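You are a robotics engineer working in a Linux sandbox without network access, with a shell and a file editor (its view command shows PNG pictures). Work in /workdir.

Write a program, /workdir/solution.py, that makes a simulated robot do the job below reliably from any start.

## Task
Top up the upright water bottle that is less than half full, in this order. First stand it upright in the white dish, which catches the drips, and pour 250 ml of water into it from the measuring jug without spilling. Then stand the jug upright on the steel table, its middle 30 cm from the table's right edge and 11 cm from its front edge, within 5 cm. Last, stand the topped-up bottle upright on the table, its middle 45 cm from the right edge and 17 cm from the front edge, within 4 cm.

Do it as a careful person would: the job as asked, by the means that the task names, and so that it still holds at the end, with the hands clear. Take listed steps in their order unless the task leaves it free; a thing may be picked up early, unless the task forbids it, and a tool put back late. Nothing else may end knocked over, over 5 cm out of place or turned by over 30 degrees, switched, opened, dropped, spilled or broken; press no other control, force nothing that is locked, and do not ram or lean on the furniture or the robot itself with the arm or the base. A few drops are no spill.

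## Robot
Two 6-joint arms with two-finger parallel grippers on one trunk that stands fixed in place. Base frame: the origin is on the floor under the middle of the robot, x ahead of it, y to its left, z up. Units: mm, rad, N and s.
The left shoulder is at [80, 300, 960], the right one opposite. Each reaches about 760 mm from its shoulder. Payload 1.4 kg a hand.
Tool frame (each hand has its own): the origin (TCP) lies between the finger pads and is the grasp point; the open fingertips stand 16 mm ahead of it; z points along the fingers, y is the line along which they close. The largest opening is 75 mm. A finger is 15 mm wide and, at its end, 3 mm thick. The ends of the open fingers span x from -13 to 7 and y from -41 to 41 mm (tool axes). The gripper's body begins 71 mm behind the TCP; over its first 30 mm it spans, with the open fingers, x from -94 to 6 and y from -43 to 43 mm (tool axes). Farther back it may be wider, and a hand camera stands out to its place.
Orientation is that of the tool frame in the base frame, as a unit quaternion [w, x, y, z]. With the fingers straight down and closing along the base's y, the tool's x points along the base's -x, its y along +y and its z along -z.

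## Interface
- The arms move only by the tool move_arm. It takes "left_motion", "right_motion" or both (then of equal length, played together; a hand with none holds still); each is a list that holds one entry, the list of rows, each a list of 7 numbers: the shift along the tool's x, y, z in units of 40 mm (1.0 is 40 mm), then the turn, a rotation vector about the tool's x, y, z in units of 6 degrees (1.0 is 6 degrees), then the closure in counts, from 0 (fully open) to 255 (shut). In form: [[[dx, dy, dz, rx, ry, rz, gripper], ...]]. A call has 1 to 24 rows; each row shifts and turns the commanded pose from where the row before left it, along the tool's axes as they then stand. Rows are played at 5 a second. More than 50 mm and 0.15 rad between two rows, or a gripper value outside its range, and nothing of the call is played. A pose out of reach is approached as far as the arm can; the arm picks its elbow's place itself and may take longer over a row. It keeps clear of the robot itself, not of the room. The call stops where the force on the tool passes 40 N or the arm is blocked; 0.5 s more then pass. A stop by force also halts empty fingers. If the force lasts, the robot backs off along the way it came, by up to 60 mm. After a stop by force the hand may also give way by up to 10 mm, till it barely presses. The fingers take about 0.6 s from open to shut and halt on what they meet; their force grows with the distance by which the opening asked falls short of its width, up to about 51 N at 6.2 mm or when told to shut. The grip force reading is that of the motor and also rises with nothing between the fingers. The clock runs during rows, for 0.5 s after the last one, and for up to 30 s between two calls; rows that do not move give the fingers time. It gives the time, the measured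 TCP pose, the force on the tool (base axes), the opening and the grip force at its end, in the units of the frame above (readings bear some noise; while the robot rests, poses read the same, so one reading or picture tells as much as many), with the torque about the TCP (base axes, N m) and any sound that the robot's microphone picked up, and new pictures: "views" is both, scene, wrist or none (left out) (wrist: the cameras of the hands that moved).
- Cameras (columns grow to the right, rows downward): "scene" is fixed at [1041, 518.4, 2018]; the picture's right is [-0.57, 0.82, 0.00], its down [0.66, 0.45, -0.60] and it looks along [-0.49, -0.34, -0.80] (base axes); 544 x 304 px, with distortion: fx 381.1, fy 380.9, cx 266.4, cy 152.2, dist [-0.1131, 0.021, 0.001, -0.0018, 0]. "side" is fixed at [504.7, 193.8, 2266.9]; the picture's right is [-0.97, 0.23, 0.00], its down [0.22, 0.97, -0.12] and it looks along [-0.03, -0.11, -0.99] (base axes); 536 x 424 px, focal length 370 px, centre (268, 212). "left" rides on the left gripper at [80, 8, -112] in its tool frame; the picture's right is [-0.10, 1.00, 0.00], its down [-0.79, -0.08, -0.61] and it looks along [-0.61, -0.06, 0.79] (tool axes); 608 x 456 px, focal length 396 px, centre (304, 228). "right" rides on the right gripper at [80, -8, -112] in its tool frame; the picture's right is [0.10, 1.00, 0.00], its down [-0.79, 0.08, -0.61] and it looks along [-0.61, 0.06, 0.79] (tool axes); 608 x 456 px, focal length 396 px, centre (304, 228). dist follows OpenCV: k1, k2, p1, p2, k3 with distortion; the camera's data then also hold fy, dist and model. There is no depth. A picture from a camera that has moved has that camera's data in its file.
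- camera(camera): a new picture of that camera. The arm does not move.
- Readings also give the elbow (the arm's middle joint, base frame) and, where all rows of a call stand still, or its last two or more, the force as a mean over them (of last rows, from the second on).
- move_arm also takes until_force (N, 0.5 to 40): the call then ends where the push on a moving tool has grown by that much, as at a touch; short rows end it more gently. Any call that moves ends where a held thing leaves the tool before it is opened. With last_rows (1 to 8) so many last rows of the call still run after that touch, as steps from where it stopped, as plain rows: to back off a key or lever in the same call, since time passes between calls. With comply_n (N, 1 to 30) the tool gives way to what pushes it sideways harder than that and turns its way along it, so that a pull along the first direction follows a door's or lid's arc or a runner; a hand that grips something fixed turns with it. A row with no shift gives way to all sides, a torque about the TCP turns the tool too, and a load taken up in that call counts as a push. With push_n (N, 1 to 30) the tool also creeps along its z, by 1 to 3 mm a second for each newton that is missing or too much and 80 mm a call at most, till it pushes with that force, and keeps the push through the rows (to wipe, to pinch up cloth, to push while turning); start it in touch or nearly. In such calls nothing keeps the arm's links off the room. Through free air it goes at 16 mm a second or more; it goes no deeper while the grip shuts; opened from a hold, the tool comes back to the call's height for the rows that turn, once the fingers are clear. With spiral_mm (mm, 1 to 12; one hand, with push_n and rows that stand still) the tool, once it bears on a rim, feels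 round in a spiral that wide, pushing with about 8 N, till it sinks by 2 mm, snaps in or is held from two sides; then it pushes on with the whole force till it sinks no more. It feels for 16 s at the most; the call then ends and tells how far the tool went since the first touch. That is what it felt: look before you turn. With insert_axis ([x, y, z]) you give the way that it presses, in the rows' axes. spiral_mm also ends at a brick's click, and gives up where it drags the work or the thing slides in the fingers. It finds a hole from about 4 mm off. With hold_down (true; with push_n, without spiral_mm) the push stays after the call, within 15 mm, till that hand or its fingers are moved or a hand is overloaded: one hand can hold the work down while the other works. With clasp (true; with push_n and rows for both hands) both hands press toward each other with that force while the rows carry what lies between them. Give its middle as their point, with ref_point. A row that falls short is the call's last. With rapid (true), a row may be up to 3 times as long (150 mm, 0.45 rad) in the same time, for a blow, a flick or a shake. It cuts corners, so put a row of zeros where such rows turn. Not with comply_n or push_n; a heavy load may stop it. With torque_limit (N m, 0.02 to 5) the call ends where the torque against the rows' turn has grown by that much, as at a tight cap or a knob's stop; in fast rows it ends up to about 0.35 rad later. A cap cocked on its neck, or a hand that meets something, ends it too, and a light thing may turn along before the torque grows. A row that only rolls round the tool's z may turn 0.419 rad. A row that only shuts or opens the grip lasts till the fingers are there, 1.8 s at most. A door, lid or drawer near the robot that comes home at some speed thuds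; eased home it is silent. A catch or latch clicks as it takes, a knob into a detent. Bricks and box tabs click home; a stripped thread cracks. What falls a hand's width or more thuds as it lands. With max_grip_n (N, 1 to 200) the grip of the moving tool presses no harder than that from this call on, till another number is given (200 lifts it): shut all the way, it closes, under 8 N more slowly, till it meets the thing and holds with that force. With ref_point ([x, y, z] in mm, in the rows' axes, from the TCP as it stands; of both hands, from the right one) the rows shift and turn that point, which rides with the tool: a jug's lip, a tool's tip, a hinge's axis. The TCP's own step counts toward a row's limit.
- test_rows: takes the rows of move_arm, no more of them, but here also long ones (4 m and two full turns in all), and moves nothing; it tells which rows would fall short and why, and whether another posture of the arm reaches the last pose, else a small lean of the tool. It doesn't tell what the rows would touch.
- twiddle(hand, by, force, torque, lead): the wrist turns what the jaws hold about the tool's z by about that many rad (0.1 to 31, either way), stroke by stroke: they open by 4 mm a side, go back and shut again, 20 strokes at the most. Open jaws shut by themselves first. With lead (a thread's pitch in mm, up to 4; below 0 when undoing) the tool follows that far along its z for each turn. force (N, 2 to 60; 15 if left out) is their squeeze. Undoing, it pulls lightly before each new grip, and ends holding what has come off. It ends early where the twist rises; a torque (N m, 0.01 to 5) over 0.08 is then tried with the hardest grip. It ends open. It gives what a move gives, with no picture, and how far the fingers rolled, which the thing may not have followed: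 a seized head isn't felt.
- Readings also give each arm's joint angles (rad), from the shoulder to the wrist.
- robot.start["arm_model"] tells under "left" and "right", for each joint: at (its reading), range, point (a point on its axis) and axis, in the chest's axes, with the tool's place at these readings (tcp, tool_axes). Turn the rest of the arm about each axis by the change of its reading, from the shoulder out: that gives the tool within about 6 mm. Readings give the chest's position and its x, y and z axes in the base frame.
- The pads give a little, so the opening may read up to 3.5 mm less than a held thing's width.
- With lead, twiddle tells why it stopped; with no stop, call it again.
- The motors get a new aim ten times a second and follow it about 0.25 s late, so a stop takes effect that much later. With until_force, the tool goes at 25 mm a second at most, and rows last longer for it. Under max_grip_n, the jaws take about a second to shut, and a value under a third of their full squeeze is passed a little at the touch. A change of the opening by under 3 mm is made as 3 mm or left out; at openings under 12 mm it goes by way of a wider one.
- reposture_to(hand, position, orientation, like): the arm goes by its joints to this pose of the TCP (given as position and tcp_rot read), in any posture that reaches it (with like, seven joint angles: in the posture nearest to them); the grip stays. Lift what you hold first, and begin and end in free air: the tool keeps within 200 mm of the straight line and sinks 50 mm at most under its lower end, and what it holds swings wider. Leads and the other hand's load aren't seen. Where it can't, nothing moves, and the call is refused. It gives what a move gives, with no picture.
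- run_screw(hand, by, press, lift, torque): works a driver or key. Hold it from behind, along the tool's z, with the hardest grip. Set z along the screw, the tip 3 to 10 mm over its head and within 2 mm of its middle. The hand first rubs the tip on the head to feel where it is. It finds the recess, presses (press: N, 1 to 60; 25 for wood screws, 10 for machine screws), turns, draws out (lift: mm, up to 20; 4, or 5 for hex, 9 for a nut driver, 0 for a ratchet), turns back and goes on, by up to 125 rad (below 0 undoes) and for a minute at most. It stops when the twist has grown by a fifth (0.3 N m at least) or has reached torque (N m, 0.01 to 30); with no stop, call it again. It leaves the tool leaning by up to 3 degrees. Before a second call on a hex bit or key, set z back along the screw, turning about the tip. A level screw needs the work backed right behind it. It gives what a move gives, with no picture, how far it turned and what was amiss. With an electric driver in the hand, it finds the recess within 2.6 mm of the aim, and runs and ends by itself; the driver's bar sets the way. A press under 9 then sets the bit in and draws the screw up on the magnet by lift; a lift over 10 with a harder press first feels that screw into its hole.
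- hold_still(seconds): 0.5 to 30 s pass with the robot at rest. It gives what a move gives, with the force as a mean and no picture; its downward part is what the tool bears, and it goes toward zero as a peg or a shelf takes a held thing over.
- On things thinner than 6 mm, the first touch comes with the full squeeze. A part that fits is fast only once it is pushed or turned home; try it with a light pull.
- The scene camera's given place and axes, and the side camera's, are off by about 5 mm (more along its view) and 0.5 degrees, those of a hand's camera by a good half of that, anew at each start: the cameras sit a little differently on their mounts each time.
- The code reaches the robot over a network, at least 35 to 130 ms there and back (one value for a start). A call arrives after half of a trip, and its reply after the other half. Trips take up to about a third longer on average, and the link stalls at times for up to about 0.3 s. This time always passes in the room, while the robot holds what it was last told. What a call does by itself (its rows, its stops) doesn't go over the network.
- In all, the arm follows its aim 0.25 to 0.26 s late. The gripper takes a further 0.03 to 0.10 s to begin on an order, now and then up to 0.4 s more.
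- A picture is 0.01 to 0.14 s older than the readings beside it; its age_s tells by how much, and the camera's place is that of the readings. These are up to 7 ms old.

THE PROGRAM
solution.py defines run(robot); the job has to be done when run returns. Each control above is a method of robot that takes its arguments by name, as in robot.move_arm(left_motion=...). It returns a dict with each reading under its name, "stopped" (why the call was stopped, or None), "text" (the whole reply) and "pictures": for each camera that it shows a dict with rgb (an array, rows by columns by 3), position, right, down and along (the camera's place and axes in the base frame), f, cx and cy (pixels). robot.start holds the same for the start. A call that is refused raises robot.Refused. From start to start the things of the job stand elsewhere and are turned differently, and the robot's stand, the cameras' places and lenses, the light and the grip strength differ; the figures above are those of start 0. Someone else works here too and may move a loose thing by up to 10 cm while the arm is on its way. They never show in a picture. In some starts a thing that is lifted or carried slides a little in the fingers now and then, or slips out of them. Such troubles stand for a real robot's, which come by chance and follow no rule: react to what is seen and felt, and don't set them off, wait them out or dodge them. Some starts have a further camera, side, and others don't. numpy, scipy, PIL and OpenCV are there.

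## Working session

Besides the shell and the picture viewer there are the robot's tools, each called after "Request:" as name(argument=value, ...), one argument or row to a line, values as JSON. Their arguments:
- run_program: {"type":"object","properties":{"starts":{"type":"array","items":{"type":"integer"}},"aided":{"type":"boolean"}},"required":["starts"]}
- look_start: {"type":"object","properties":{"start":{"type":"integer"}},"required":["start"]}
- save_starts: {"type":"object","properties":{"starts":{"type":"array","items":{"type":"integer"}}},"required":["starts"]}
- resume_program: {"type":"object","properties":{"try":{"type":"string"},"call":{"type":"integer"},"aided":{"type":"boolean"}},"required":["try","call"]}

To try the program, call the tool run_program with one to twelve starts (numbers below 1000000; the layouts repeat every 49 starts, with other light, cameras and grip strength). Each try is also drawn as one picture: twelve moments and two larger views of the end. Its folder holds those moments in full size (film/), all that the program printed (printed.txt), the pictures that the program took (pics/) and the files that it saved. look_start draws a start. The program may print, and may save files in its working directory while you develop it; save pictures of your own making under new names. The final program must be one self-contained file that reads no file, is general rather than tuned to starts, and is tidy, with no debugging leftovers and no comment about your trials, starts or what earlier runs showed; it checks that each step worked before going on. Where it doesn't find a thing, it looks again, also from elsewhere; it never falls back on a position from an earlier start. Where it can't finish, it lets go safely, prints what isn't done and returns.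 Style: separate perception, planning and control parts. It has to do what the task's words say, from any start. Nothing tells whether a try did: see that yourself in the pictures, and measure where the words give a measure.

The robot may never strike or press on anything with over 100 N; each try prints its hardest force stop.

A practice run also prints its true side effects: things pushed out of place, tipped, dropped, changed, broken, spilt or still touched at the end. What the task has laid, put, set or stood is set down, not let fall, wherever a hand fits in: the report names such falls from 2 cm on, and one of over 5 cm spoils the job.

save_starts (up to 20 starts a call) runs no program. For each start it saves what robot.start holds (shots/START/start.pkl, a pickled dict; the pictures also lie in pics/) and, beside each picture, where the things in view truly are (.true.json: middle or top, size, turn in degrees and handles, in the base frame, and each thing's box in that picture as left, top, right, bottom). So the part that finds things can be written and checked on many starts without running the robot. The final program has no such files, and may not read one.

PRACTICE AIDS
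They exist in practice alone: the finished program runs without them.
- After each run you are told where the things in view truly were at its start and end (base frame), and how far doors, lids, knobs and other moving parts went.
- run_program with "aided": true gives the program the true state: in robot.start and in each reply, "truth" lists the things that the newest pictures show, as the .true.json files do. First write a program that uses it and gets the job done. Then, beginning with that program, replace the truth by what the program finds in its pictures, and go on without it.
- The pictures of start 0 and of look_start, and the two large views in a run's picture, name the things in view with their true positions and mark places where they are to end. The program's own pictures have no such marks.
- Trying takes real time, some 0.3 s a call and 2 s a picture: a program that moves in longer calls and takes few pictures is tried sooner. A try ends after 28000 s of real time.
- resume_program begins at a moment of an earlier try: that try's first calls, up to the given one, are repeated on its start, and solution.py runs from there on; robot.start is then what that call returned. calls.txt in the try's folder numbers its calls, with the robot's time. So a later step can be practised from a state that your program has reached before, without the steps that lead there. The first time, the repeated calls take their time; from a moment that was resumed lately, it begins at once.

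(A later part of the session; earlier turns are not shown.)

```bash
cd /workdir && cat src/70* src/80* src/85*
```

```text
# ======================================================================================
# Control: the motion of one soft arm
# ======================================================================================

Pace = namedtuple("Pace", "shift turn")  # for each row
BRISK, STEADY, GENTLE = Pace(42, 0.13), Pace(18, 0.07), Pace(9, 0.04)
LADEN, STRIDING = Pace(24, 0.07), Pace(90, 0.3)  # for each reposture


class Arm:
    """Leads a limb through wanted postures. Its command runs ahead of them by the sag under the
    load and by a trim that makes up for friction."""
    LARGEST_LEAD = 65.0  # move_arm takes a command far ahead of the tool for a blocked arm

    def __init__(self, robot, world, limb):
        self.robot, self.world, self.limb = robot, world, limb
        self.goal = self.command = limb.posture
        self.trim = np.zeros(6)
        self.closure = 0.0

    def follow(self, postures, pace, weight=None):
        """Goes through the postures, while the borne weight changes evenly to the given one."""
        limb, chain = self.limb, self.limb.chain
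        weights = np.linspace(limb.weight, limb.weight if weight is None else weight, len(postures) + 1)[1:]
        if weights[-1] < limb.weight:
            trims = self.trim * (weights / limb.weight)[:, None]
        else:
            trims = np.tile(self.trim, (len(postures), 1))
        commands = postures + weights[:, None] * chain.sag(postures, limb.centre) + trims
        commands = np.r_[[self.command], np.clip(commands, chain.low, chain.high - 0.01)]
        leads = norm(origin(chain.forward(commands[1:])[0]) - origin(chain.forward(postures)[0]))
        by_rows = max(leads.max(), self.world.other(limb).lead) < self.LARGEST_LEAD
        self.goal, self.trim, limb.weight, limb.lead = postures[-1], trims[-1], weights[-1], leads[-1]
        if by_rows:
            self._play(self._spaced(commands, pace, ease=True))
        else:
            for command in self._spaced(commands, LADEN if limb.weight else STRIDING, ease=False)[1:]:
                self._reposture(command)

    def move(self, tools, pace, weight=None):
        """Takes the tool on straight lines through these true poses."""
        corners = np.r_[[self.limb.tool(self.goal)], np.reshape(tools, (-1, 4, 4))]
        count = int(norm(np.diff(origin(corners), axis=0)).max() / 20) + 2
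        before, self.limb.weight = self.limb.weight, self.limb.weight if weight is None else weight
        postures, misses = self.limb.solve(line_between(corners[:-1], corners[1:], count).reshape(-1, 4, 4))
        self.limb.weight = before
        if misses.max() > 8 or self.limb.chain.margin(postures).min() < -0.2:
            raise Setback(f"the {self.limb.hand} hand can't get there")
        self.follow(postures, pace, weight)

    def travel(self, postures):
        self.trim = np.zeros(6)
        self.follow(postures, BRISK)

    def miss(self, point=(0, 0, 0)):
        """How far a point of the tool lies off its wanted place."""
        return apply(self.limb.tool(), point) - apply(self.limb.tool(self.goal), point)

    def take_up(self, share):
        """Adds a share of the joints' lag to the trim."""
        self.trim = np.clip(self.trim + share * (self.goal - self.limb.posture), -0.12, 0.12)

    def settle(self, tolerance, point=(0, 0, 0), rounds=3):
        for _ in range(rounds):
            if norm(self.miss(point)) < tolerance:
                return
            self.take_up(0.7)
            self.follow(self.goal[None], STEADY)

    def weigh(self):
        """The weight that the hanging load has, by how far the joints give way to it."""
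        limb = self.limb
        sag = limb.chain.sag(limb.posture, limb.centre)
        return (sag * Chain.STIFFNESS) @ (self.command - limb.posture) / ((sag * Chain.STIFFNESS) @ sag)

    def open(self, width, wait=True):
        self.closure = 255 * (1 - width / 75)
        if wait:
            self._play(np.array([self.command] * 3))

    def shut(self, force):
        self.closure = 255.0
        self._play(np.array([self.command] * 6), max_grip_n=force)

    def _spaced(self, commands, pace, ease):
        """The way through the commands, cut into steps that keep the pace."""
        def at(places):
            return np.stack([np.interp(places, np.arange(len(commands)), joint) for joint in commands.T], 1)

        places = np.linspace(0, len(commands) - 1, 40 + 4 * len(commands))
        tools = self.limb.chain.forward(at(places))[0]
        steps = step_between(tools[:-1], tools[1:])
        effort = np.r_[0, np.cumsum(np.maximum(norm(steps[:, :3]) / pace.shift, norm(steps[:, 3:]) / pace.turn) + 1e-9)]
        count = int(np.ceil(effort[-1]))
        sizes = np.r_[0.5, np.ones(count - 1), 0.5] if ease and effort[-1] > 0.5 else np.ones(count)
        return at(np.interp(np.r_[0, np.cumsum(sizes)] * effort[-1] / sizes.sum(), effort, places))

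    def _play(self, commands, **options):
        tools = self.limb.chain.forward(commands)[0]
        rows = step_between(tools[:-1], tools[1:]) / np.repeat([40, rad(6)], 3)
        rows = np.c_[rows, np.full(len(rows), self.closure)].tolist()
        for first in range(0, len(rows), 24):
            motion = {self.limb.hand + "_motion": [rows[first:first + 24]]}
            self._done(self.robot.move_arm(**motion, **options), commands[min(first + 24, len(rows))])

    def _reposture(self, command):
        tool = self.limb.chain.forward(command)[0]
        self._done(self.robot.reposture_to(
            hand=self.limb.hand, position=origin(tool).tolist(), like=np.insert(command, 2, 0).tolist(),
            orientation=np.roll(Rotation.from_matrix(tool[:3, :3]).as_quat(), 1).tolist()), command)

    def _done(self, reply, command):
        self.world.read(reply)
        self.command = command
        if reply["stopped"]:
            self.goal = self.command = self.limb.posture
            self.trim, self.limb.lead = np.zeros(6), 0.0
            raise Setback(f"the {self.limb.hand} arm stopped: {reply['stopped']}")


# ======================================================================================
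# Control: looking, taking, carrying and putting down
# ======================================================================================

class Hands:
    """The two arms at work: one handles a thing while the other one's camera watches."""

    def __init__(self, robot, world):
        self.world = world
        self.lookout, self.scout, self.handler = Lookout(robot, world), Scout(world), Handler(world)
        self.arms = {limb: Arm(robot, world, limb) for limb in world.limbs.values()}
        self.grips = {}  # of the limbs whose fingers are at a thing

    # ----- empty hands

    def rise(self):
        """Brings both hands up from beside the table's front edge."""
        for limb, arm in self.arms.items():
            tool = limb.chain.forward(limb.posture)[0]
            raised = pose(origin(tool) + (-20, 0, 200), rotation((0, -0.6, 0)) @ tool[:3, :3])
            arm.travel(limb.chain.solve(line_between(tool, raised, 6))[0])

    def go(self, limb, posture, opening=75.0):
        if norm(posture - limb.posture) < 0.02:
            return
        route = self.scout.route(Room(self.world, limb), limb.posture, posture, opening)
        if route is None:
            raise Setback(f"there is no free way for the {limb.hand} hand")
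        self.arms[limb].open(opening, wait=False)
        self.arms[limb].travel(route)

    def view(self, limb, sights, liking=from_above, shunned=()):
        self.go(limb, self.scout.view(Room(self.world, limb), sights, liking, shunned))

    def watch(self, limb, tools, places, sights=None, liking=from_above):
        """Takes the other hand to a view of the places, (thing, pose) pairs, and out of the way of
        this limb, whose tool is to pass these poses."""
        watcher = self.world.other(limb)
        postures = np.r_[[limb.posture], limb.solve(np.array(tools))[0]]
        sights = sights or [apply(frame, thing.shape.skin) for thing, frame in places]
        self.go(watcher, self.scout.view(Room(self.world, watcher, places=places, postures=postures), sights, liking))

    def seek(self, thing):
        """Makes sure of a thing's pose, looking from up to four places."""
        near = min(self.world.limbs.values(), key=lambda limb: apart(limb.shoulder, thing.spot))
        shunned = [] if thing.first_eye is None else [thing.first_eye]
        for limb in (near, self.world.other(near)) * 2:
            self.view(limb, [apply(thing.pose, thing.shape.skin)], shunned=shunned)
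            self.lookout.look(limb, self.world.loose)
            if thing.sure:
                return
            shunned.append(origin(limb.camera()))
        thing.found = False
        raise Setback(f"the {thing.name} is not to be seen")

    # ----- taking and letting go

    def take(self, limb, thing, grip, later=(), near=()):
        """Grips a thing. It is to pass the later poses; the near things are kept in view as well."""
        arm, planned = self.arms[limb], thing.pose
        self.watch(limb, [planned @ grip.stand_off] + [frame @ grip.frame for frame in (planned, *later)],
                   [(thing, frame) for frame in (planned, *later)] + [(other, other.pose) for other in near])
        self.go(limb, limb.solve(thing.pose @ grip.stand_off)[0], grip.opening)
        self._make_sure(limb, thing, planned)
        self.grips[limb] = grip
        arm.take_up(0.7)
        arm.move(thing.pose @ np.array([grip.stand_off, grip.frame]), STEADY)
        self._make_sure(limb, thing, planned)
        arm.take_up(0.7)
        arm.move(thing.pose @ grip.frame, GENTLE)
        arm.settle(3)
        arm.shut(grip.force)
        if not self.holds(limb):
            raise Setback(f"the fingers missed the {thing.name}")
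        self.world.attach(thing, limb, origin(grip.frame))
        limb.centre = apply(thing.frame, Handler.CENTRES[thing.name])

    def _make_sure(self, limb, thing, planned):
        """Checks by both cameras that a thing still stands where the grip was planned for."""
        watched = self.lookout.look(self.world.other(limb), [thing])
        step = step_between(planned, thing.pose)
        if not thing.sure or norm(step[:3]) > 25 or not thing.shape.ROUND and abs(step[5]) > rad(15):
            raise Setback(f"the {thing.name} has been moved")
        if not self.lookout.glance(limb, thing) and not watched:
            thing.sure = False
            raise Setback(f"the {thing.name} is not where it was")

    def holds(self, limb):
        narrowest, widest = self.grips[limb].widths
        return narrowest <= limb.opening <= widest

    def let_go(self, limb):
        """Takes the load off the arm, opens the fingers and draws them back."""
        arm, grip, thing = self.arms[limb], self.grips[limb], self.world.held_by(limb)
        if limb.weight:
            arm.follow(arm.goal[None], STEADY, 0.0)
        if thing:
            self.world.stand(thing, thing.spot, yaw_of(thing.pose), 8)
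        arm.open(grip.opening)
        del self.grips[limb]
        arm.move(limb.tool(arm.goal) @ inverse(grip.frame) @ grip.stand_off, STEADY)

    # ----- held things

    def lift(self, thing, weight, height):
        """Takes up a thing's weight, of which a guess is given, and raises it."""
        arm = self.arms[thing.holder]
        arm.follow(arm.goal[None], STEADY, weight)
        arm.move(shifted(thing.holder.tool(arm.goal), UP * height), STEADY)
        for _ in range(3):
            if abs(arm.miss()[2]) > 8 and self.holds(thing.holder):
                arm.follow(arm.goal[None], STEADY, np.clip(arm.weigh(), 0.2, 13))
        self.world.loosen(thing, thing.slide(1))
        self.check(thing)

    def check(self, thing, *near):
        """Makes sure of the hold, and looks how the thing sits in the fingers. Tells which things were seen."""
        if not self.holds(thing.holder):
            raise Setback(f"the {thing.name} has slipped out")
        return self.lookout.look(self.world.other(thing.holder), [*near, thing])

    def lead(self, thing, frames, pace=STEADY, weight=None):
        """Takes a held thing on straight lines through these poses."""
        self.arms[thing.holder].move(frames @ inverse(thing.frame), pace, weight)

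    def carry(self, thing, frame):
        limb = thing.holder
        self.lead(thing, self.handler.carry_route(thing, limb.tool(self.arms[limb].goal) @ thing.frame, frame))
        self.arms[limb].settle(5, origin(thing.frame), rounds=2)

    def hover(self, thing, place, height, *near):
        """Brings a held thing upright above the pose that place() gives by the newest pictures."""
        for _ in range(4):
            self.carry(thing, shifted(place(), UP * height))
            self.check(thing, *near)
            if apart(thing.spot, origin(place())) < 8 and tilt_of(thing.pose) < rad(3.5):
                return
        raise Setback(f"the {thing.name} can't be brought over its place")

    def put(self, thing, frame):
        """Sets a held thing down from above and lets go of it."""
        limb = thing.holder
        if norm(thing.spot - origin(frame)) > 18:
            self.lead(thing, shifted(frame, UP * 10))
        self.lead(thing, frame, GENTLE)
        self.let_go(limb)

    def free(self, limb):
        """Sets down what the limb holds at the nearest free place, and clears the hand."""
        arm, thing = self.arms[limb], self.world.held_by(limb)
        if thing and limb.weight and self.holds(limb):
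            frame = self.handler.free_pose(thing)
            if apart(thing.spot, origin(frame)) > 10:
                self.carry(thing, shifted(frame, UP * LIFT[thing.name]))
            self.put(thing, frame)
        elif limb in self.grips:
            arm.follow(limb.posture[None], STEADY, 0.0)
            self.let_go(limb)


# ======================================================================================
# Control: pouring
# ======================================================================================

class Pour:
    """Tilts the lifted jug about its lip, which the watching camera keeps over the bottle's mouth,
    until the level in the bottle has risen by the amount."""
    FLOW, LEAST_FLOW = 15.0, 4.0  # ml for each s
    BEAT = 1.1  # the time of one step and one picture, and about that of ending the stream
    SHORTFALL = 10.0
    BACK = 35.0  # of the lip from the mouth, before and after

    def __init__(self, hands):
        self.hands, self.world, self.lookout, self.gauge = hands, hands.world, hands.lookout, hands.lookout.gauge
        self.jug, self.bottle = self.world.jug, self.world.bottle
        self.limb = self.jug.holder
        self.arm, self.watcher = hands.arms[self.limb], self.world.other(self.limb)
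        self.water = (self.arm.weigh() - JUG.EMPTY_WEIGHT) / WATER_WEIGHT + self.gauge.poured  # with what is poured
        self.first_weight = self.limb.weight + self.gauge.poured * WATER_WEIGHT
        self.dry_tilt = JUG.brimming_tilt(self.water - self.gauge.poured + 120)  # up to which no water runs
        self.tilt = max(self.dry_tilt - rad(10), 0.0)
        self.azimuth = hands.handler.pour_azimuth()[0]
        self.usual_score, self.blind_looks = 0.0, 0

    def run(self):
        self._approach()
        try:
            for _ in range(3):
                self._stream()
                self._pause()
                if self.gauge.poured > AMOUNT - self.SHORTFALL:
                    break
        finally:
            if self.hands.holds(self.limb):
                self._aim(self.tilt - rad(8))
                self._aim(self.tilt, self.BACK)

    def _pose(self, tilt, back=0.0):
        return Handler.pouring_pose(apply(self.bottle.pose, BOTTLE.MOUTH), self.azimuth, tilt, back)

    def _approach(self):
        """Brings the jug near, and finds how it lies to the bottle from ahead and then from the side."""
        self._watch(rad(5), [self.jug.pose, *line_between(self.jug.pose, self._pose(self.tilt, self.BACK), 3)])
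        self._check_bottle()
        self.hands.carry(self.jug, self._pose(self.tilt, self.BACK))
        self._check_bottle()
        self._watch(rad(60), [self.jug.pose])
        if self.jug not in self._check_bottle():
            raise Setback("the jug's lip is not to be seen")
        self._aim(self.tilt)
        self.gauge.start(self.lookout.picture(self.watcher), inverse(self.watcher.camera()) @ self.bottle.pose)

    def _watch(self, angle, way):
        """Takes the watcher to a view from this angle off the spout's direction."""
        def liking(eyes):
            sights = eyes - apply(self.bottle.pose, BOTTLE.MOUTH)
            return 1.5 * wrap(bearing(sights) - self.azimuth - angle) ** 2 + ((sights[:, 2] - 60) / 120) ** 2

        tilts = [self.tilt, JUG.brimming_tilt(self.water - AMOUNT - 100)]
        frames = [*way, *(self._pose(tilt) for tilt in tilts)]
        bottle = apply(self.bottle.pose, np.concatenate([circle(30, height, 5)[0] for height in (60, 120, 180, 233)]))
        rims = [apply(self._pose(tilt), JUG.rim[0]) for tilt in tilts]
        self.hands.watch(self.limb, [frame @ inverse(self.jug.frame) for frame in frames],
                         [(self.jug, frame) for frame in frames],
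                         [bottle, bottle, *rims, apply(self._pose(self.dry_tilt), JUG.skin)], liking)

    def _check_bottle(self):
        before = self.bottle.spot
        seen = self.hands.check(self.jug, self.bottle)
        if self.bottle not in seen or apart(before, self.bottle.spot) > 20:
            self.bottle.sure = self.world.dish.sure = False
            raise Setback("the bottle is not where it was")
        return seen

    def _stream(self):
        """Tilts on, and more slowly toward the end, till the water on its way makes up the amount."""
        record = [(self.world.clock - self.BEAT, self.gauge.poured)]
        for _ in range(70):
            miss = self._look()
            record = record[-2:] + [(self.world.clock, self.gauge.poured)]
            flow = max(record[-1][1] - record[0][1], 0) / (record[-1][0] - record[0][0])
            missing = AMOUNT - self.gauge.poured
            if missing < flow * self.BEAT + 2:
                return
            if self.tilt > rad(88) or self.water - JUG.capacity(self.tilt) > self.gauge.poured + 300:
                raise Setback("the level in the bottle doesn't rise")
            wanted = np.clip(missing / 5, self.LEAST_FLOW, self.FLOW)
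            release = max(wanted * self.BEAT + 1.1 * (wanted - flow), 0)
            tilt = max(JUG.brimming_tilt(JUG.capacity(self.tilt) - release), min(self.tilt + rad(4), self.dry_tilt))
            self._aim(tilt if miss < 5 or tilt <= self.dry_tilt else self.tilt)
        raise Setback("the pouring takes too long")

    def _pause(self):
        """Ends the stream, lets the last drops fall and reads the calm level."""
        self.dry_tilt = self.tilt - rad(3)
        self._aim(self.tilt - rad(7))
        for _ in range(2):
            self._aim(self.tilt)
            self._look()

    def _look(self):
        """Follows the bottle, the jug and the level. Gives how far the lip is off its place."""
        lookout, watcher = self.lookout, self.watcher
        if not self.hands.holds(self.limb):
            raise Setback("the jug has slipped out")
        picture = lookout.picture(watcher)
        if not lookout.track(watcher, picture, self.bottle, tries=0):
            self._check_bottle()
        score = lookout.track(watcher, picture, self.jug, tries=0, least=0.8 * self.usual_score)
        seen = score or lookout.locate(watcher, picture, self.jug)
        self.usual_score, self.blind_looks = score, 0 if seen else self.blind_looks + 1
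        if self.blind_looks > 3:
            raise Setback("the jug's lip is not to be seen")
        self.gauge.read(picture)
        return apart(apply(self.jug.pose, JUG.LIP), apply(self._pose(self.tilt), JUG.LIP))

    def _aim(self, tilt, back=0.0):
        self.tilt = max(tilt, 0.0)
        self.limb.centre = apply(self.jug.frame, Handler.CENTRES["jug"] + (25 * self.tilt, 0, 0))
        self.arm.take_up(0.5)
        self.hands.lead(self.jug, self._pose(self.tilt, back),
                        weight=self.first_weight - self.gauge.poured * WATER_WEIGHT)
```

```bash
cd /workdir && cat src/90* && cat devlog.py
```

```text
# ======================================================================================
# The job
# ======================================================================================

class Job:
    """Takes the first step that is not done, judged by what the cameras have seen, until none is left."""
    ZONES = [("right", 300), ("right", 570), ("left", 620), ("left", 350), ("left", 780), ("right", 160)]
    MOST_STEPS, MOST_SETBACKS = 40, 8
    HOVER = 10.0  # of the bottle's foot over the dish's floor while it draws the dish along

    def __init__(self, robot):
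        self.robot, self.world = robot, World(robot.start)
        self.hands = Hands(robot, self.world)
        self.handler, self.lookout, self.gauge = self.hands.handler, self.hands.lookout, self.hands.lookout.gauge
        self.dish_home = None  # from the table's corner, noted before the dish is first drawn away
        self.looked_from = []

    def run(self):
        setbacks = 0
        for count in range(self.MOST_STEPS):
            try:
                step = self.next_step() if count else self.hands.rise
                if step is None or setbacks > self.MOST_SETBACKS:
                    break
                step()
            except (Setback, self.robot.Refused) as trouble:
                print(f"Setback: {trouble}")
                setbacks += 1
                self.free_hands()
        self.free_hands()
        undone = self.undone()
        print("Not done: " + "; ".join(undone) if undone else f"Done: poured {self.gauge.poured:.0f} ml.")

    def free_hands(self):
        for limb in self.world.limbs.values():
            for _ in range(3):
                try:
                    self.hands.free(limb)
                    break
                except (Setback, self.robot.Refused) as trouble:
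                    print(f"Setback: {trouble}")

    # ----- the state of the job

    def next_step(self):
        world = self.world
        if not world.table.found:
            return self.find_table
        if not world.jug.holder and not all(thing.sure for thing in world.loose):
            return self.find_things
        if not self.is_filled() and not self.is_bottle_ready():
            return self.stand_bottle_in_dish
        if not self.is_filled() or not self.is_jug_placed():
            if not world.jug.holder:
                return self.take_jug if self.handler.handle_strain(world.jug.pose) < 0.5 else self.turn_jug
            return self.stand_jug if self.is_filled() else self.pour
        if not self.is_bottle_placed() or not self.is_dish_home():
            return self.stand_bottle_on_table
        return None

    def undone(self):
        checks = [(self.is_filled(), f"the pouring ({self.gauge.poured:.0f} ml are in)"),
                  (self.is_jug_placed(), "standing the jug at its place"),
                  (self.is_bottle_placed(), "standing the bottle at its place"),
                  (self.is_dish_home(), "putting the dish back")]
        return [name for done, name in checks if not done]

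    def is_filled(self):
        return self.gauge.poured > AMOUNT - 2 * Pour.SHORTFALL

    def is_bottle_ready(self):
        return self.world.over_dish(self.world.bottle.spot) and self.handler.pour_azimuth()[1] < 0.9

    def is_jug_placed(self):
        jug = self.world.jug
        return (jug.sure and not jug.holder
                and apart(apply(jug.pose, JUG.MIDDLE), self.world.table.spot + JUG_GOAL) < JUG_LEEWAY - 8)

    def is_bottle_placed(self):
        bottle = self.world.bottle
        return (bottle.sure and not bottle.holder and not self.world.over_dish(bottle.spot)
                and apart(bottle.spot, self.world.table.spot + BOTTLE_GOAL) < BOTTLE_LEEWAY - 3)

    def is_dish_home(self):
        return apart(self.world.dish.spot, self.home()) < DISH_LEEWAY - 2

    def home(self):
        return self.world.dish.spot if self.dish_home is None else self.world.table.spot + self.dish_home

    # ----- looking

    def find_table(self):
        right, corner = self.world.limbs["right"], self.world.table.spot
        self.hands.view(right, [corner + lattice((-65, 5, 75, 145), (-80, -30, 30, 90))],
                        lambda eyes: norm((eyes - corner - (45, 150, 0)) * (0.01, 0.005, 0)), self.looked_from)
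        if not self.lookout.find_table(right):
            self.looked_from.append(origin(right.camera()))
            raise Setback("the table's corner is not to be seen")

    def find_things(self):
        world = self.world
        first_time = not any(thing.found for thing in world.loose)
        eyes = []
        for count, (hand, middle) in enumerate(self.ZONES):
            if all(thing.found for thing in world.loose) and not (first_time and count < 4):
                break
            limb, zone = world.limbs[hand], lattice((30, 140, 250), middle + np.array([-110, 0, 110]), (0, 140))
            self.hands.view(limb, [world.table.spot + zone], shunned=self.looked_from)
            self.lookout.look(limb, world.loose)
            eyes.append(origin(limb.camera()))
        for thing in world.loose:
            if not thing.found:
                self.looked_from += eyes
                raise Setback(f"the {thing.name} is not to be seen")
            if not thing.sure:
                self.hands.seek(thing)

    # ----- the bottle and the dish

    def stand_bottle_in_dish(self):
        spot = self.handler.dish_spot(self.home())
        self.take_bottle([self.world.dish.spot + DISH.FLOOR, spot + DISH.FLOOR])
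        self.lower_into_dish(spot)
        self.draw_dish(self.handler.dish_spot(self.home()))
        self.leave_in_dish()

    def stand_bottle_on_table(self):
        bottle, dish = self.world.bottle, self.world.dish
        dish_spot, spot = self.handler.last_spots(self.home())
        drawing = apart(dish_spot, dish.spot) > 1
        self.take_bottle([dish_spot + DISH.FLOOR, spot] if drawing else [spot])
        if drawing:
            self.lower_into_dish(dish_spot)
            self.draw_dish(dish_spot)
        spot = self.handler.last_spots(self.home(), dish_stays=True)[1]
        frame, strain = self.handler.bottle_pose(bottle, [spot])
        if drawing and strain > 1.2:
            self.leave_in_dish()
            return
        if self.is_low_in_dish():
            self.hands.lead(bottle, standing(dish.spot + DISH.FLOOR + np.outer((self.HOVER, LIFT["bottle"]), UP),
                                             yaw_of(bottle.pose)))
        beside = shifted(frame, unit(spot - dish.spot) * max(108 - apart(spot, dish.spot), 0))
        self.hands.hover(bottle, lambda: beside, LIFT["bottle"], dish)
        self.hands.lead(bottle, shifted(beside, UP * self.HOVER))
        self.set_down(bottle, frame, dish)

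    def take_bottle(self, spots):
        """Lifts the bottle, in the dish only a little, by the grip that suits these later spots."""
        bottle, dish = self.world.bottle, self.world.dish
        weight = BOTTLE.EMPTY_WEIGHT + WATER_WEIGHT * BOTTLE.volume(self.gauge.level)
        limb, grip = self.handler.neck_grip(spots, weight)
        later = [standing(spot + UP * LIFT["bottle"] / 2, yaw_of(bottle.pose)) for spot in spots]
        self.hands.take(limb, bottle, grip, later, near=[dish])
        self.hands.lift(bottle, weight, self.HOVER if self.is_low_in_dish() else LIFT["bottle"])

    def is_low_in_dish(self):
        spot = self.world.bottle.spot
        return self.world.over_dish(spot) and spot[2] < TABLE_HEIGHT + 40

    def lower_into_dish(self, later):
        """Brings the bottle's foot into the dish, which is then to be drawn to the later spot."""
        bottle, dish = self.world.bottle, self.world.dish

        def place():
            return self.handler.bottle_pose(bottle, [dish.spot + DISH.FLOOR, later + DISH.FLOOR])[0]

        if not self.is_low_in_dish():
            self.hands.hover(bottle, place, LIFT["bottle"], dish)
            if not dish.sure and dish not in self.hands.check(bottle, dish):
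                raise Setback("the dish is not to be seen")
            self.hands.lead(bottle, standing(dish.spot + DISH.FLOOR + UP * self.HOVER, yaw_of(bottle.pose)))

    def leave_in_dish(self):
        bottle, dish = self.world.bottle, self.world.dish
        self.set_down(bottle, standing(dish.spot + DISH.FLOOR, yaw_of(bottle.pose)), dish)

    def draw_dish(self, spot):
        """Slides the dish to a spot by the foot of the bottle, which hovers in it."""
        bottle, dish = self.world.bottle, self.world.dish
        for _ in range(3):
            if apart(spot, dish.spot) < 5:
                return
            self.dish_home = self.home() - self.world.table.spot
            ahead = spot + unit(spot - dish.spot) * DISH.SLACK + DISH.FLOOR + UP * self.HOVER
            self.hands.arms[bottle.holder].take_up(0.7)
            self.hands.lead(bottle, standing(ahead, yaw_of(bottle.pose)), GENTLE)
            self.world.stand(dish, spot, 0.0, 8)
            if dish not in self.hands.check(bottle, dish):
                raise Setback("the dish is not to be seen")

    # ----- the jug

    def turn_jug(self):
        """Pinches the rim and slides the jug round, so that its handle comes within reach."""
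        jug, limb = self.world.jug, self.handler.pourer
        grip, path = self.handler.rim_stroke()
        self.hands.take(limb, jug, grip, path[1::2])
        arm = self.hands.arms[limb]
        arm.follow(arm.goal[None], STEADY, Handler.SLIDING_LOAD)
        self.hands.lead(jug, path)
        self.hands.let_go(limb)
        self.world.loosen(jug, variances((8, 8, 0), (0, 0, 8)))
        self.lookout.look(self.world.other(limb), [jug])

    def take_jug(self):
        jug = self.world.jug
        self.hands.take(self.handler.pourer, jug, self.handler.handle_grip, [shifted(jug.pose, UP * LIFT["jug"])])
        self.hands.lift(jug, Handler.JUG_WEIGHT - WATER_WEIGHT * self.gauge.poured, LIFT["jug"])

    def pour(self):
        Pour(self.hands).run()

    def stand_jug(self):
        jug, frame = self.world.jug, self.handler.jug_pose()
        way = [*line_between(jug.pose, shifted(frame, UP * LIFT["jug"]), 3), frame]
        tools = [each @ inverse(jug.frame) for each in way] + [frame @ self.handler.handle_grip.stand_off]
        self.hands.watch(jug.holder, tools, [(jug, each) for each in way], [apply(frame, JUG.skin)])
        self.hands.check(jug, self.world.dish, self.world.bottle)
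        jug.holder.centre = apply(jug.frame, Handler.CENTRES["jug"])
        self.hands.hover(jug, lambda: frame, LIFT["jug"])
        self.set_down(jug, frame)

    def set_down(self, thing, frame, *near):
        watcher = self.world.other(thing.holder)
        self.hands.put(thing, frame)
        self.lookout.look(watcher, [*near, thing])


def run(robot):
    Job(robot).run()

# ---- dev logging
import pickle as _pk,time as _tm,traceback as _tb,sys as _sys
np.set_printoptions(precision=1,suppress=True,linewidth=200)
def _true(ths):
    T={}
    for t in ths or []:
        n=t['name']
        if n=='measuring jug':T['jug']=(np.array(t['centre'])+14.7*heading(rad(t['yaw']+180)),t['yaw']+180,t.get('tilt'))
        if n=='part-filled water bottle':T['bottle']=(np.array(t['centre']),0,t.get('tilt'))
        if n=='dish':T['dish']=(np.array(t.get('top',t.get('centre'))),t.get('yaw',0),t.get('tilt'))
    return T
class Recorder:
    def __init__(s,robot):
        s.robot,s.start,s.Refused,s.n,s.t0=robot,robot.start,robot.Refused,0,_tm.time();s.f=open('rec.pkl','wb');s.log=open('log.txt','w');s.job=None;s.truth={};s.pending=None
        _pk.dump(robot.start,s.f)
    def say(s,*a):
        print(f'{s.n:3d} {s.job.world.clock if s.job else 0:6.1f} {_tm.time()-s.t0:5.0f}s',*a,file=s.log,flush=True)
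    def flush(s):
        if s.pending is None or not s.job:return
        w=s.job.world;hand,n,where=s.pending;s.pending=None;g=s.job.gauge
        _pk.dump(('est',n,hand,dict(cam=w.limbs[hand].camera(),poses={t.name:t.pose for t in [w.table,*w.loose] if t.found},bare=w.jug.shape is BARE_JUG,level=g.level,where=where,clock=w.clock)),s.f);s.f.flush()
        out=[]
        for t in w.loose:
            if t.found:
                c=apply(t.pose,(0,0,{'jug':72,'bottle':117,'dish':4}[t.name]));e=''
                if t.name in s.truth:
                    p,y,tl=s.truth[t.name];e=f' err{(c-p).round()}'+(f' dyaw{np.degrees(wrap(yaw_of(t.pose)-rad(y))):.0f}' if t.name=='jug' else '')+(f' tilt{np.degrees(tilt_of(t.pose)):.0f}/{tl}' if t.holder else '')
                out.append(f"{t.name}{'' if t.sure else '?'}{'*' if t.holder else ''}{t.spot.round()}{e}")
        s.say('  pic',hand[0],where,' '.join(out),f'lv{g.level}')
    def __getattr__(s,name):
        def call(**kw):
            s.flush();s.n+=1
            try:r=getattr(s.robot,name)(**kw)
            except s.Refused as e:
                s.n-=1;_pk.dump(('refused',s.n,name,kw,str(e)),s.f);s.say('REFUSED',name,e);raise
            lean={k:({h:{a:b for a,b in d.items() if a!='rgb'} for h,d in v.items()} if k=='pictures' and v else v) for k,v in r.items()}
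            _pk.dump(('call',s.n,name,kw,lean),s.f);s.f.flush()
            if name=='camera':
                s.truth=_true(r.get('truth'));s.pending=(kw['camera'],s.n,'<'.join(f.name for f in _tb.extract_stack()[-3:-7:-1]))
            elif s.job:
                h=kw.get('hand') or ('left' if 'left_motion' in kw else 'right');rows=len(kw[h+'_motion'][0]) if h+'_motion' in kw else 'rep'
                l=s.job.world.limbs[h];a=s.job.hands.arms[l];q=np.array(r[h+'_joint angles'])[Chain.JOINTS]
                miss=origin(l.chain.forward(q)[0])-origin(l.chain.forward(a.goal)[0])
                snd=[x for x in r.get('text','').split('\n') if 'sound' in x.lower() or 'hear' in x.lower()]
                s.say(' ',h[0],rows,'<'.join(f.name for f in _tb.extract_stack()[-4:-8:-1]),f"miss{miss.round()} dq{np.degrees(q-a.goal)} w{r[h+'_gripper_width']} g{r[h+'_finger_force']} F{np.round(r[h+'_force'])} W{l.weight:.1f} lead{l.lead:.0f}",r['stopped'] or '',*snd)
            return r
        return call
def _trace(R,cls,names):
    for n in names.split():
        def g(self,*a,_f=getattr(cls,n),_n=n,**k):
            R.flush();R.say(_n.upper())
            try:return _f(self,*a,**k)
            except Exception as e:
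                R.flush();R.say('RAISED',repr(e),'<'.join(f.name for f in _tb.extract_tb(e.__traceback__)[::-1]));raise
        setattr(cls,n,g)
def run(robot):
    R=Recorder(robot);R.job=job=Job(R)
    _trace(R,Job,'find_table find_things stand_bottle_in_dish stand_bottle_on_table draw_dish turn_jug take_jug pour stand_jug free_hands');_trace(R,Pour,'_stream _pause')
    def absorb(limb,thing,fit,_f=job.world.absorb):
        R.say(f'     fit {thing.name} {fit.score:.2f} sh{fit.share:.2f} su{fit.surprise:.1f}');_f(limb,thing,fit)
    job.world.absorb=absorb
    def look(self,_f=Pour._look):
        m=_f(self);R.say(f'   POUR tilt {np.degrees(self.tilt):.1f}/{np.degrees(tilt_of(self.jug.pose)):.1f} dry {np.degrees(self.dry_tilt):.0f} water {self.water:.0f} poured {self.gauge.poured:.0f} lip',standing((0,0,0),-self.azimuth)[:3,:3]@(apply(self.jug.pose,JUG.LIP)-apply(self.bottle.pose,BOTTLE.MOUTH)));return m
    Pour._look=look
    try:
        job.run()
        if EXTRA:
            R.say('EXTRA');w=job.world;l=w.limbs['right']
            job.hands.view(l,[apply(w.jug.pose,JUG.skin)],lambda e:((e[:,2]-1090)/60)**2);job.lookout.look(l,[w.jug])
    except Exception:_tb.print_exc(limit=-4,file=_sys.stdout)
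    finally:R.flush();R.say('END');print(f'clock {job.world.clock:.0f} real {_tm.time()-R.t0:.0f}')
EXTRA=True
```

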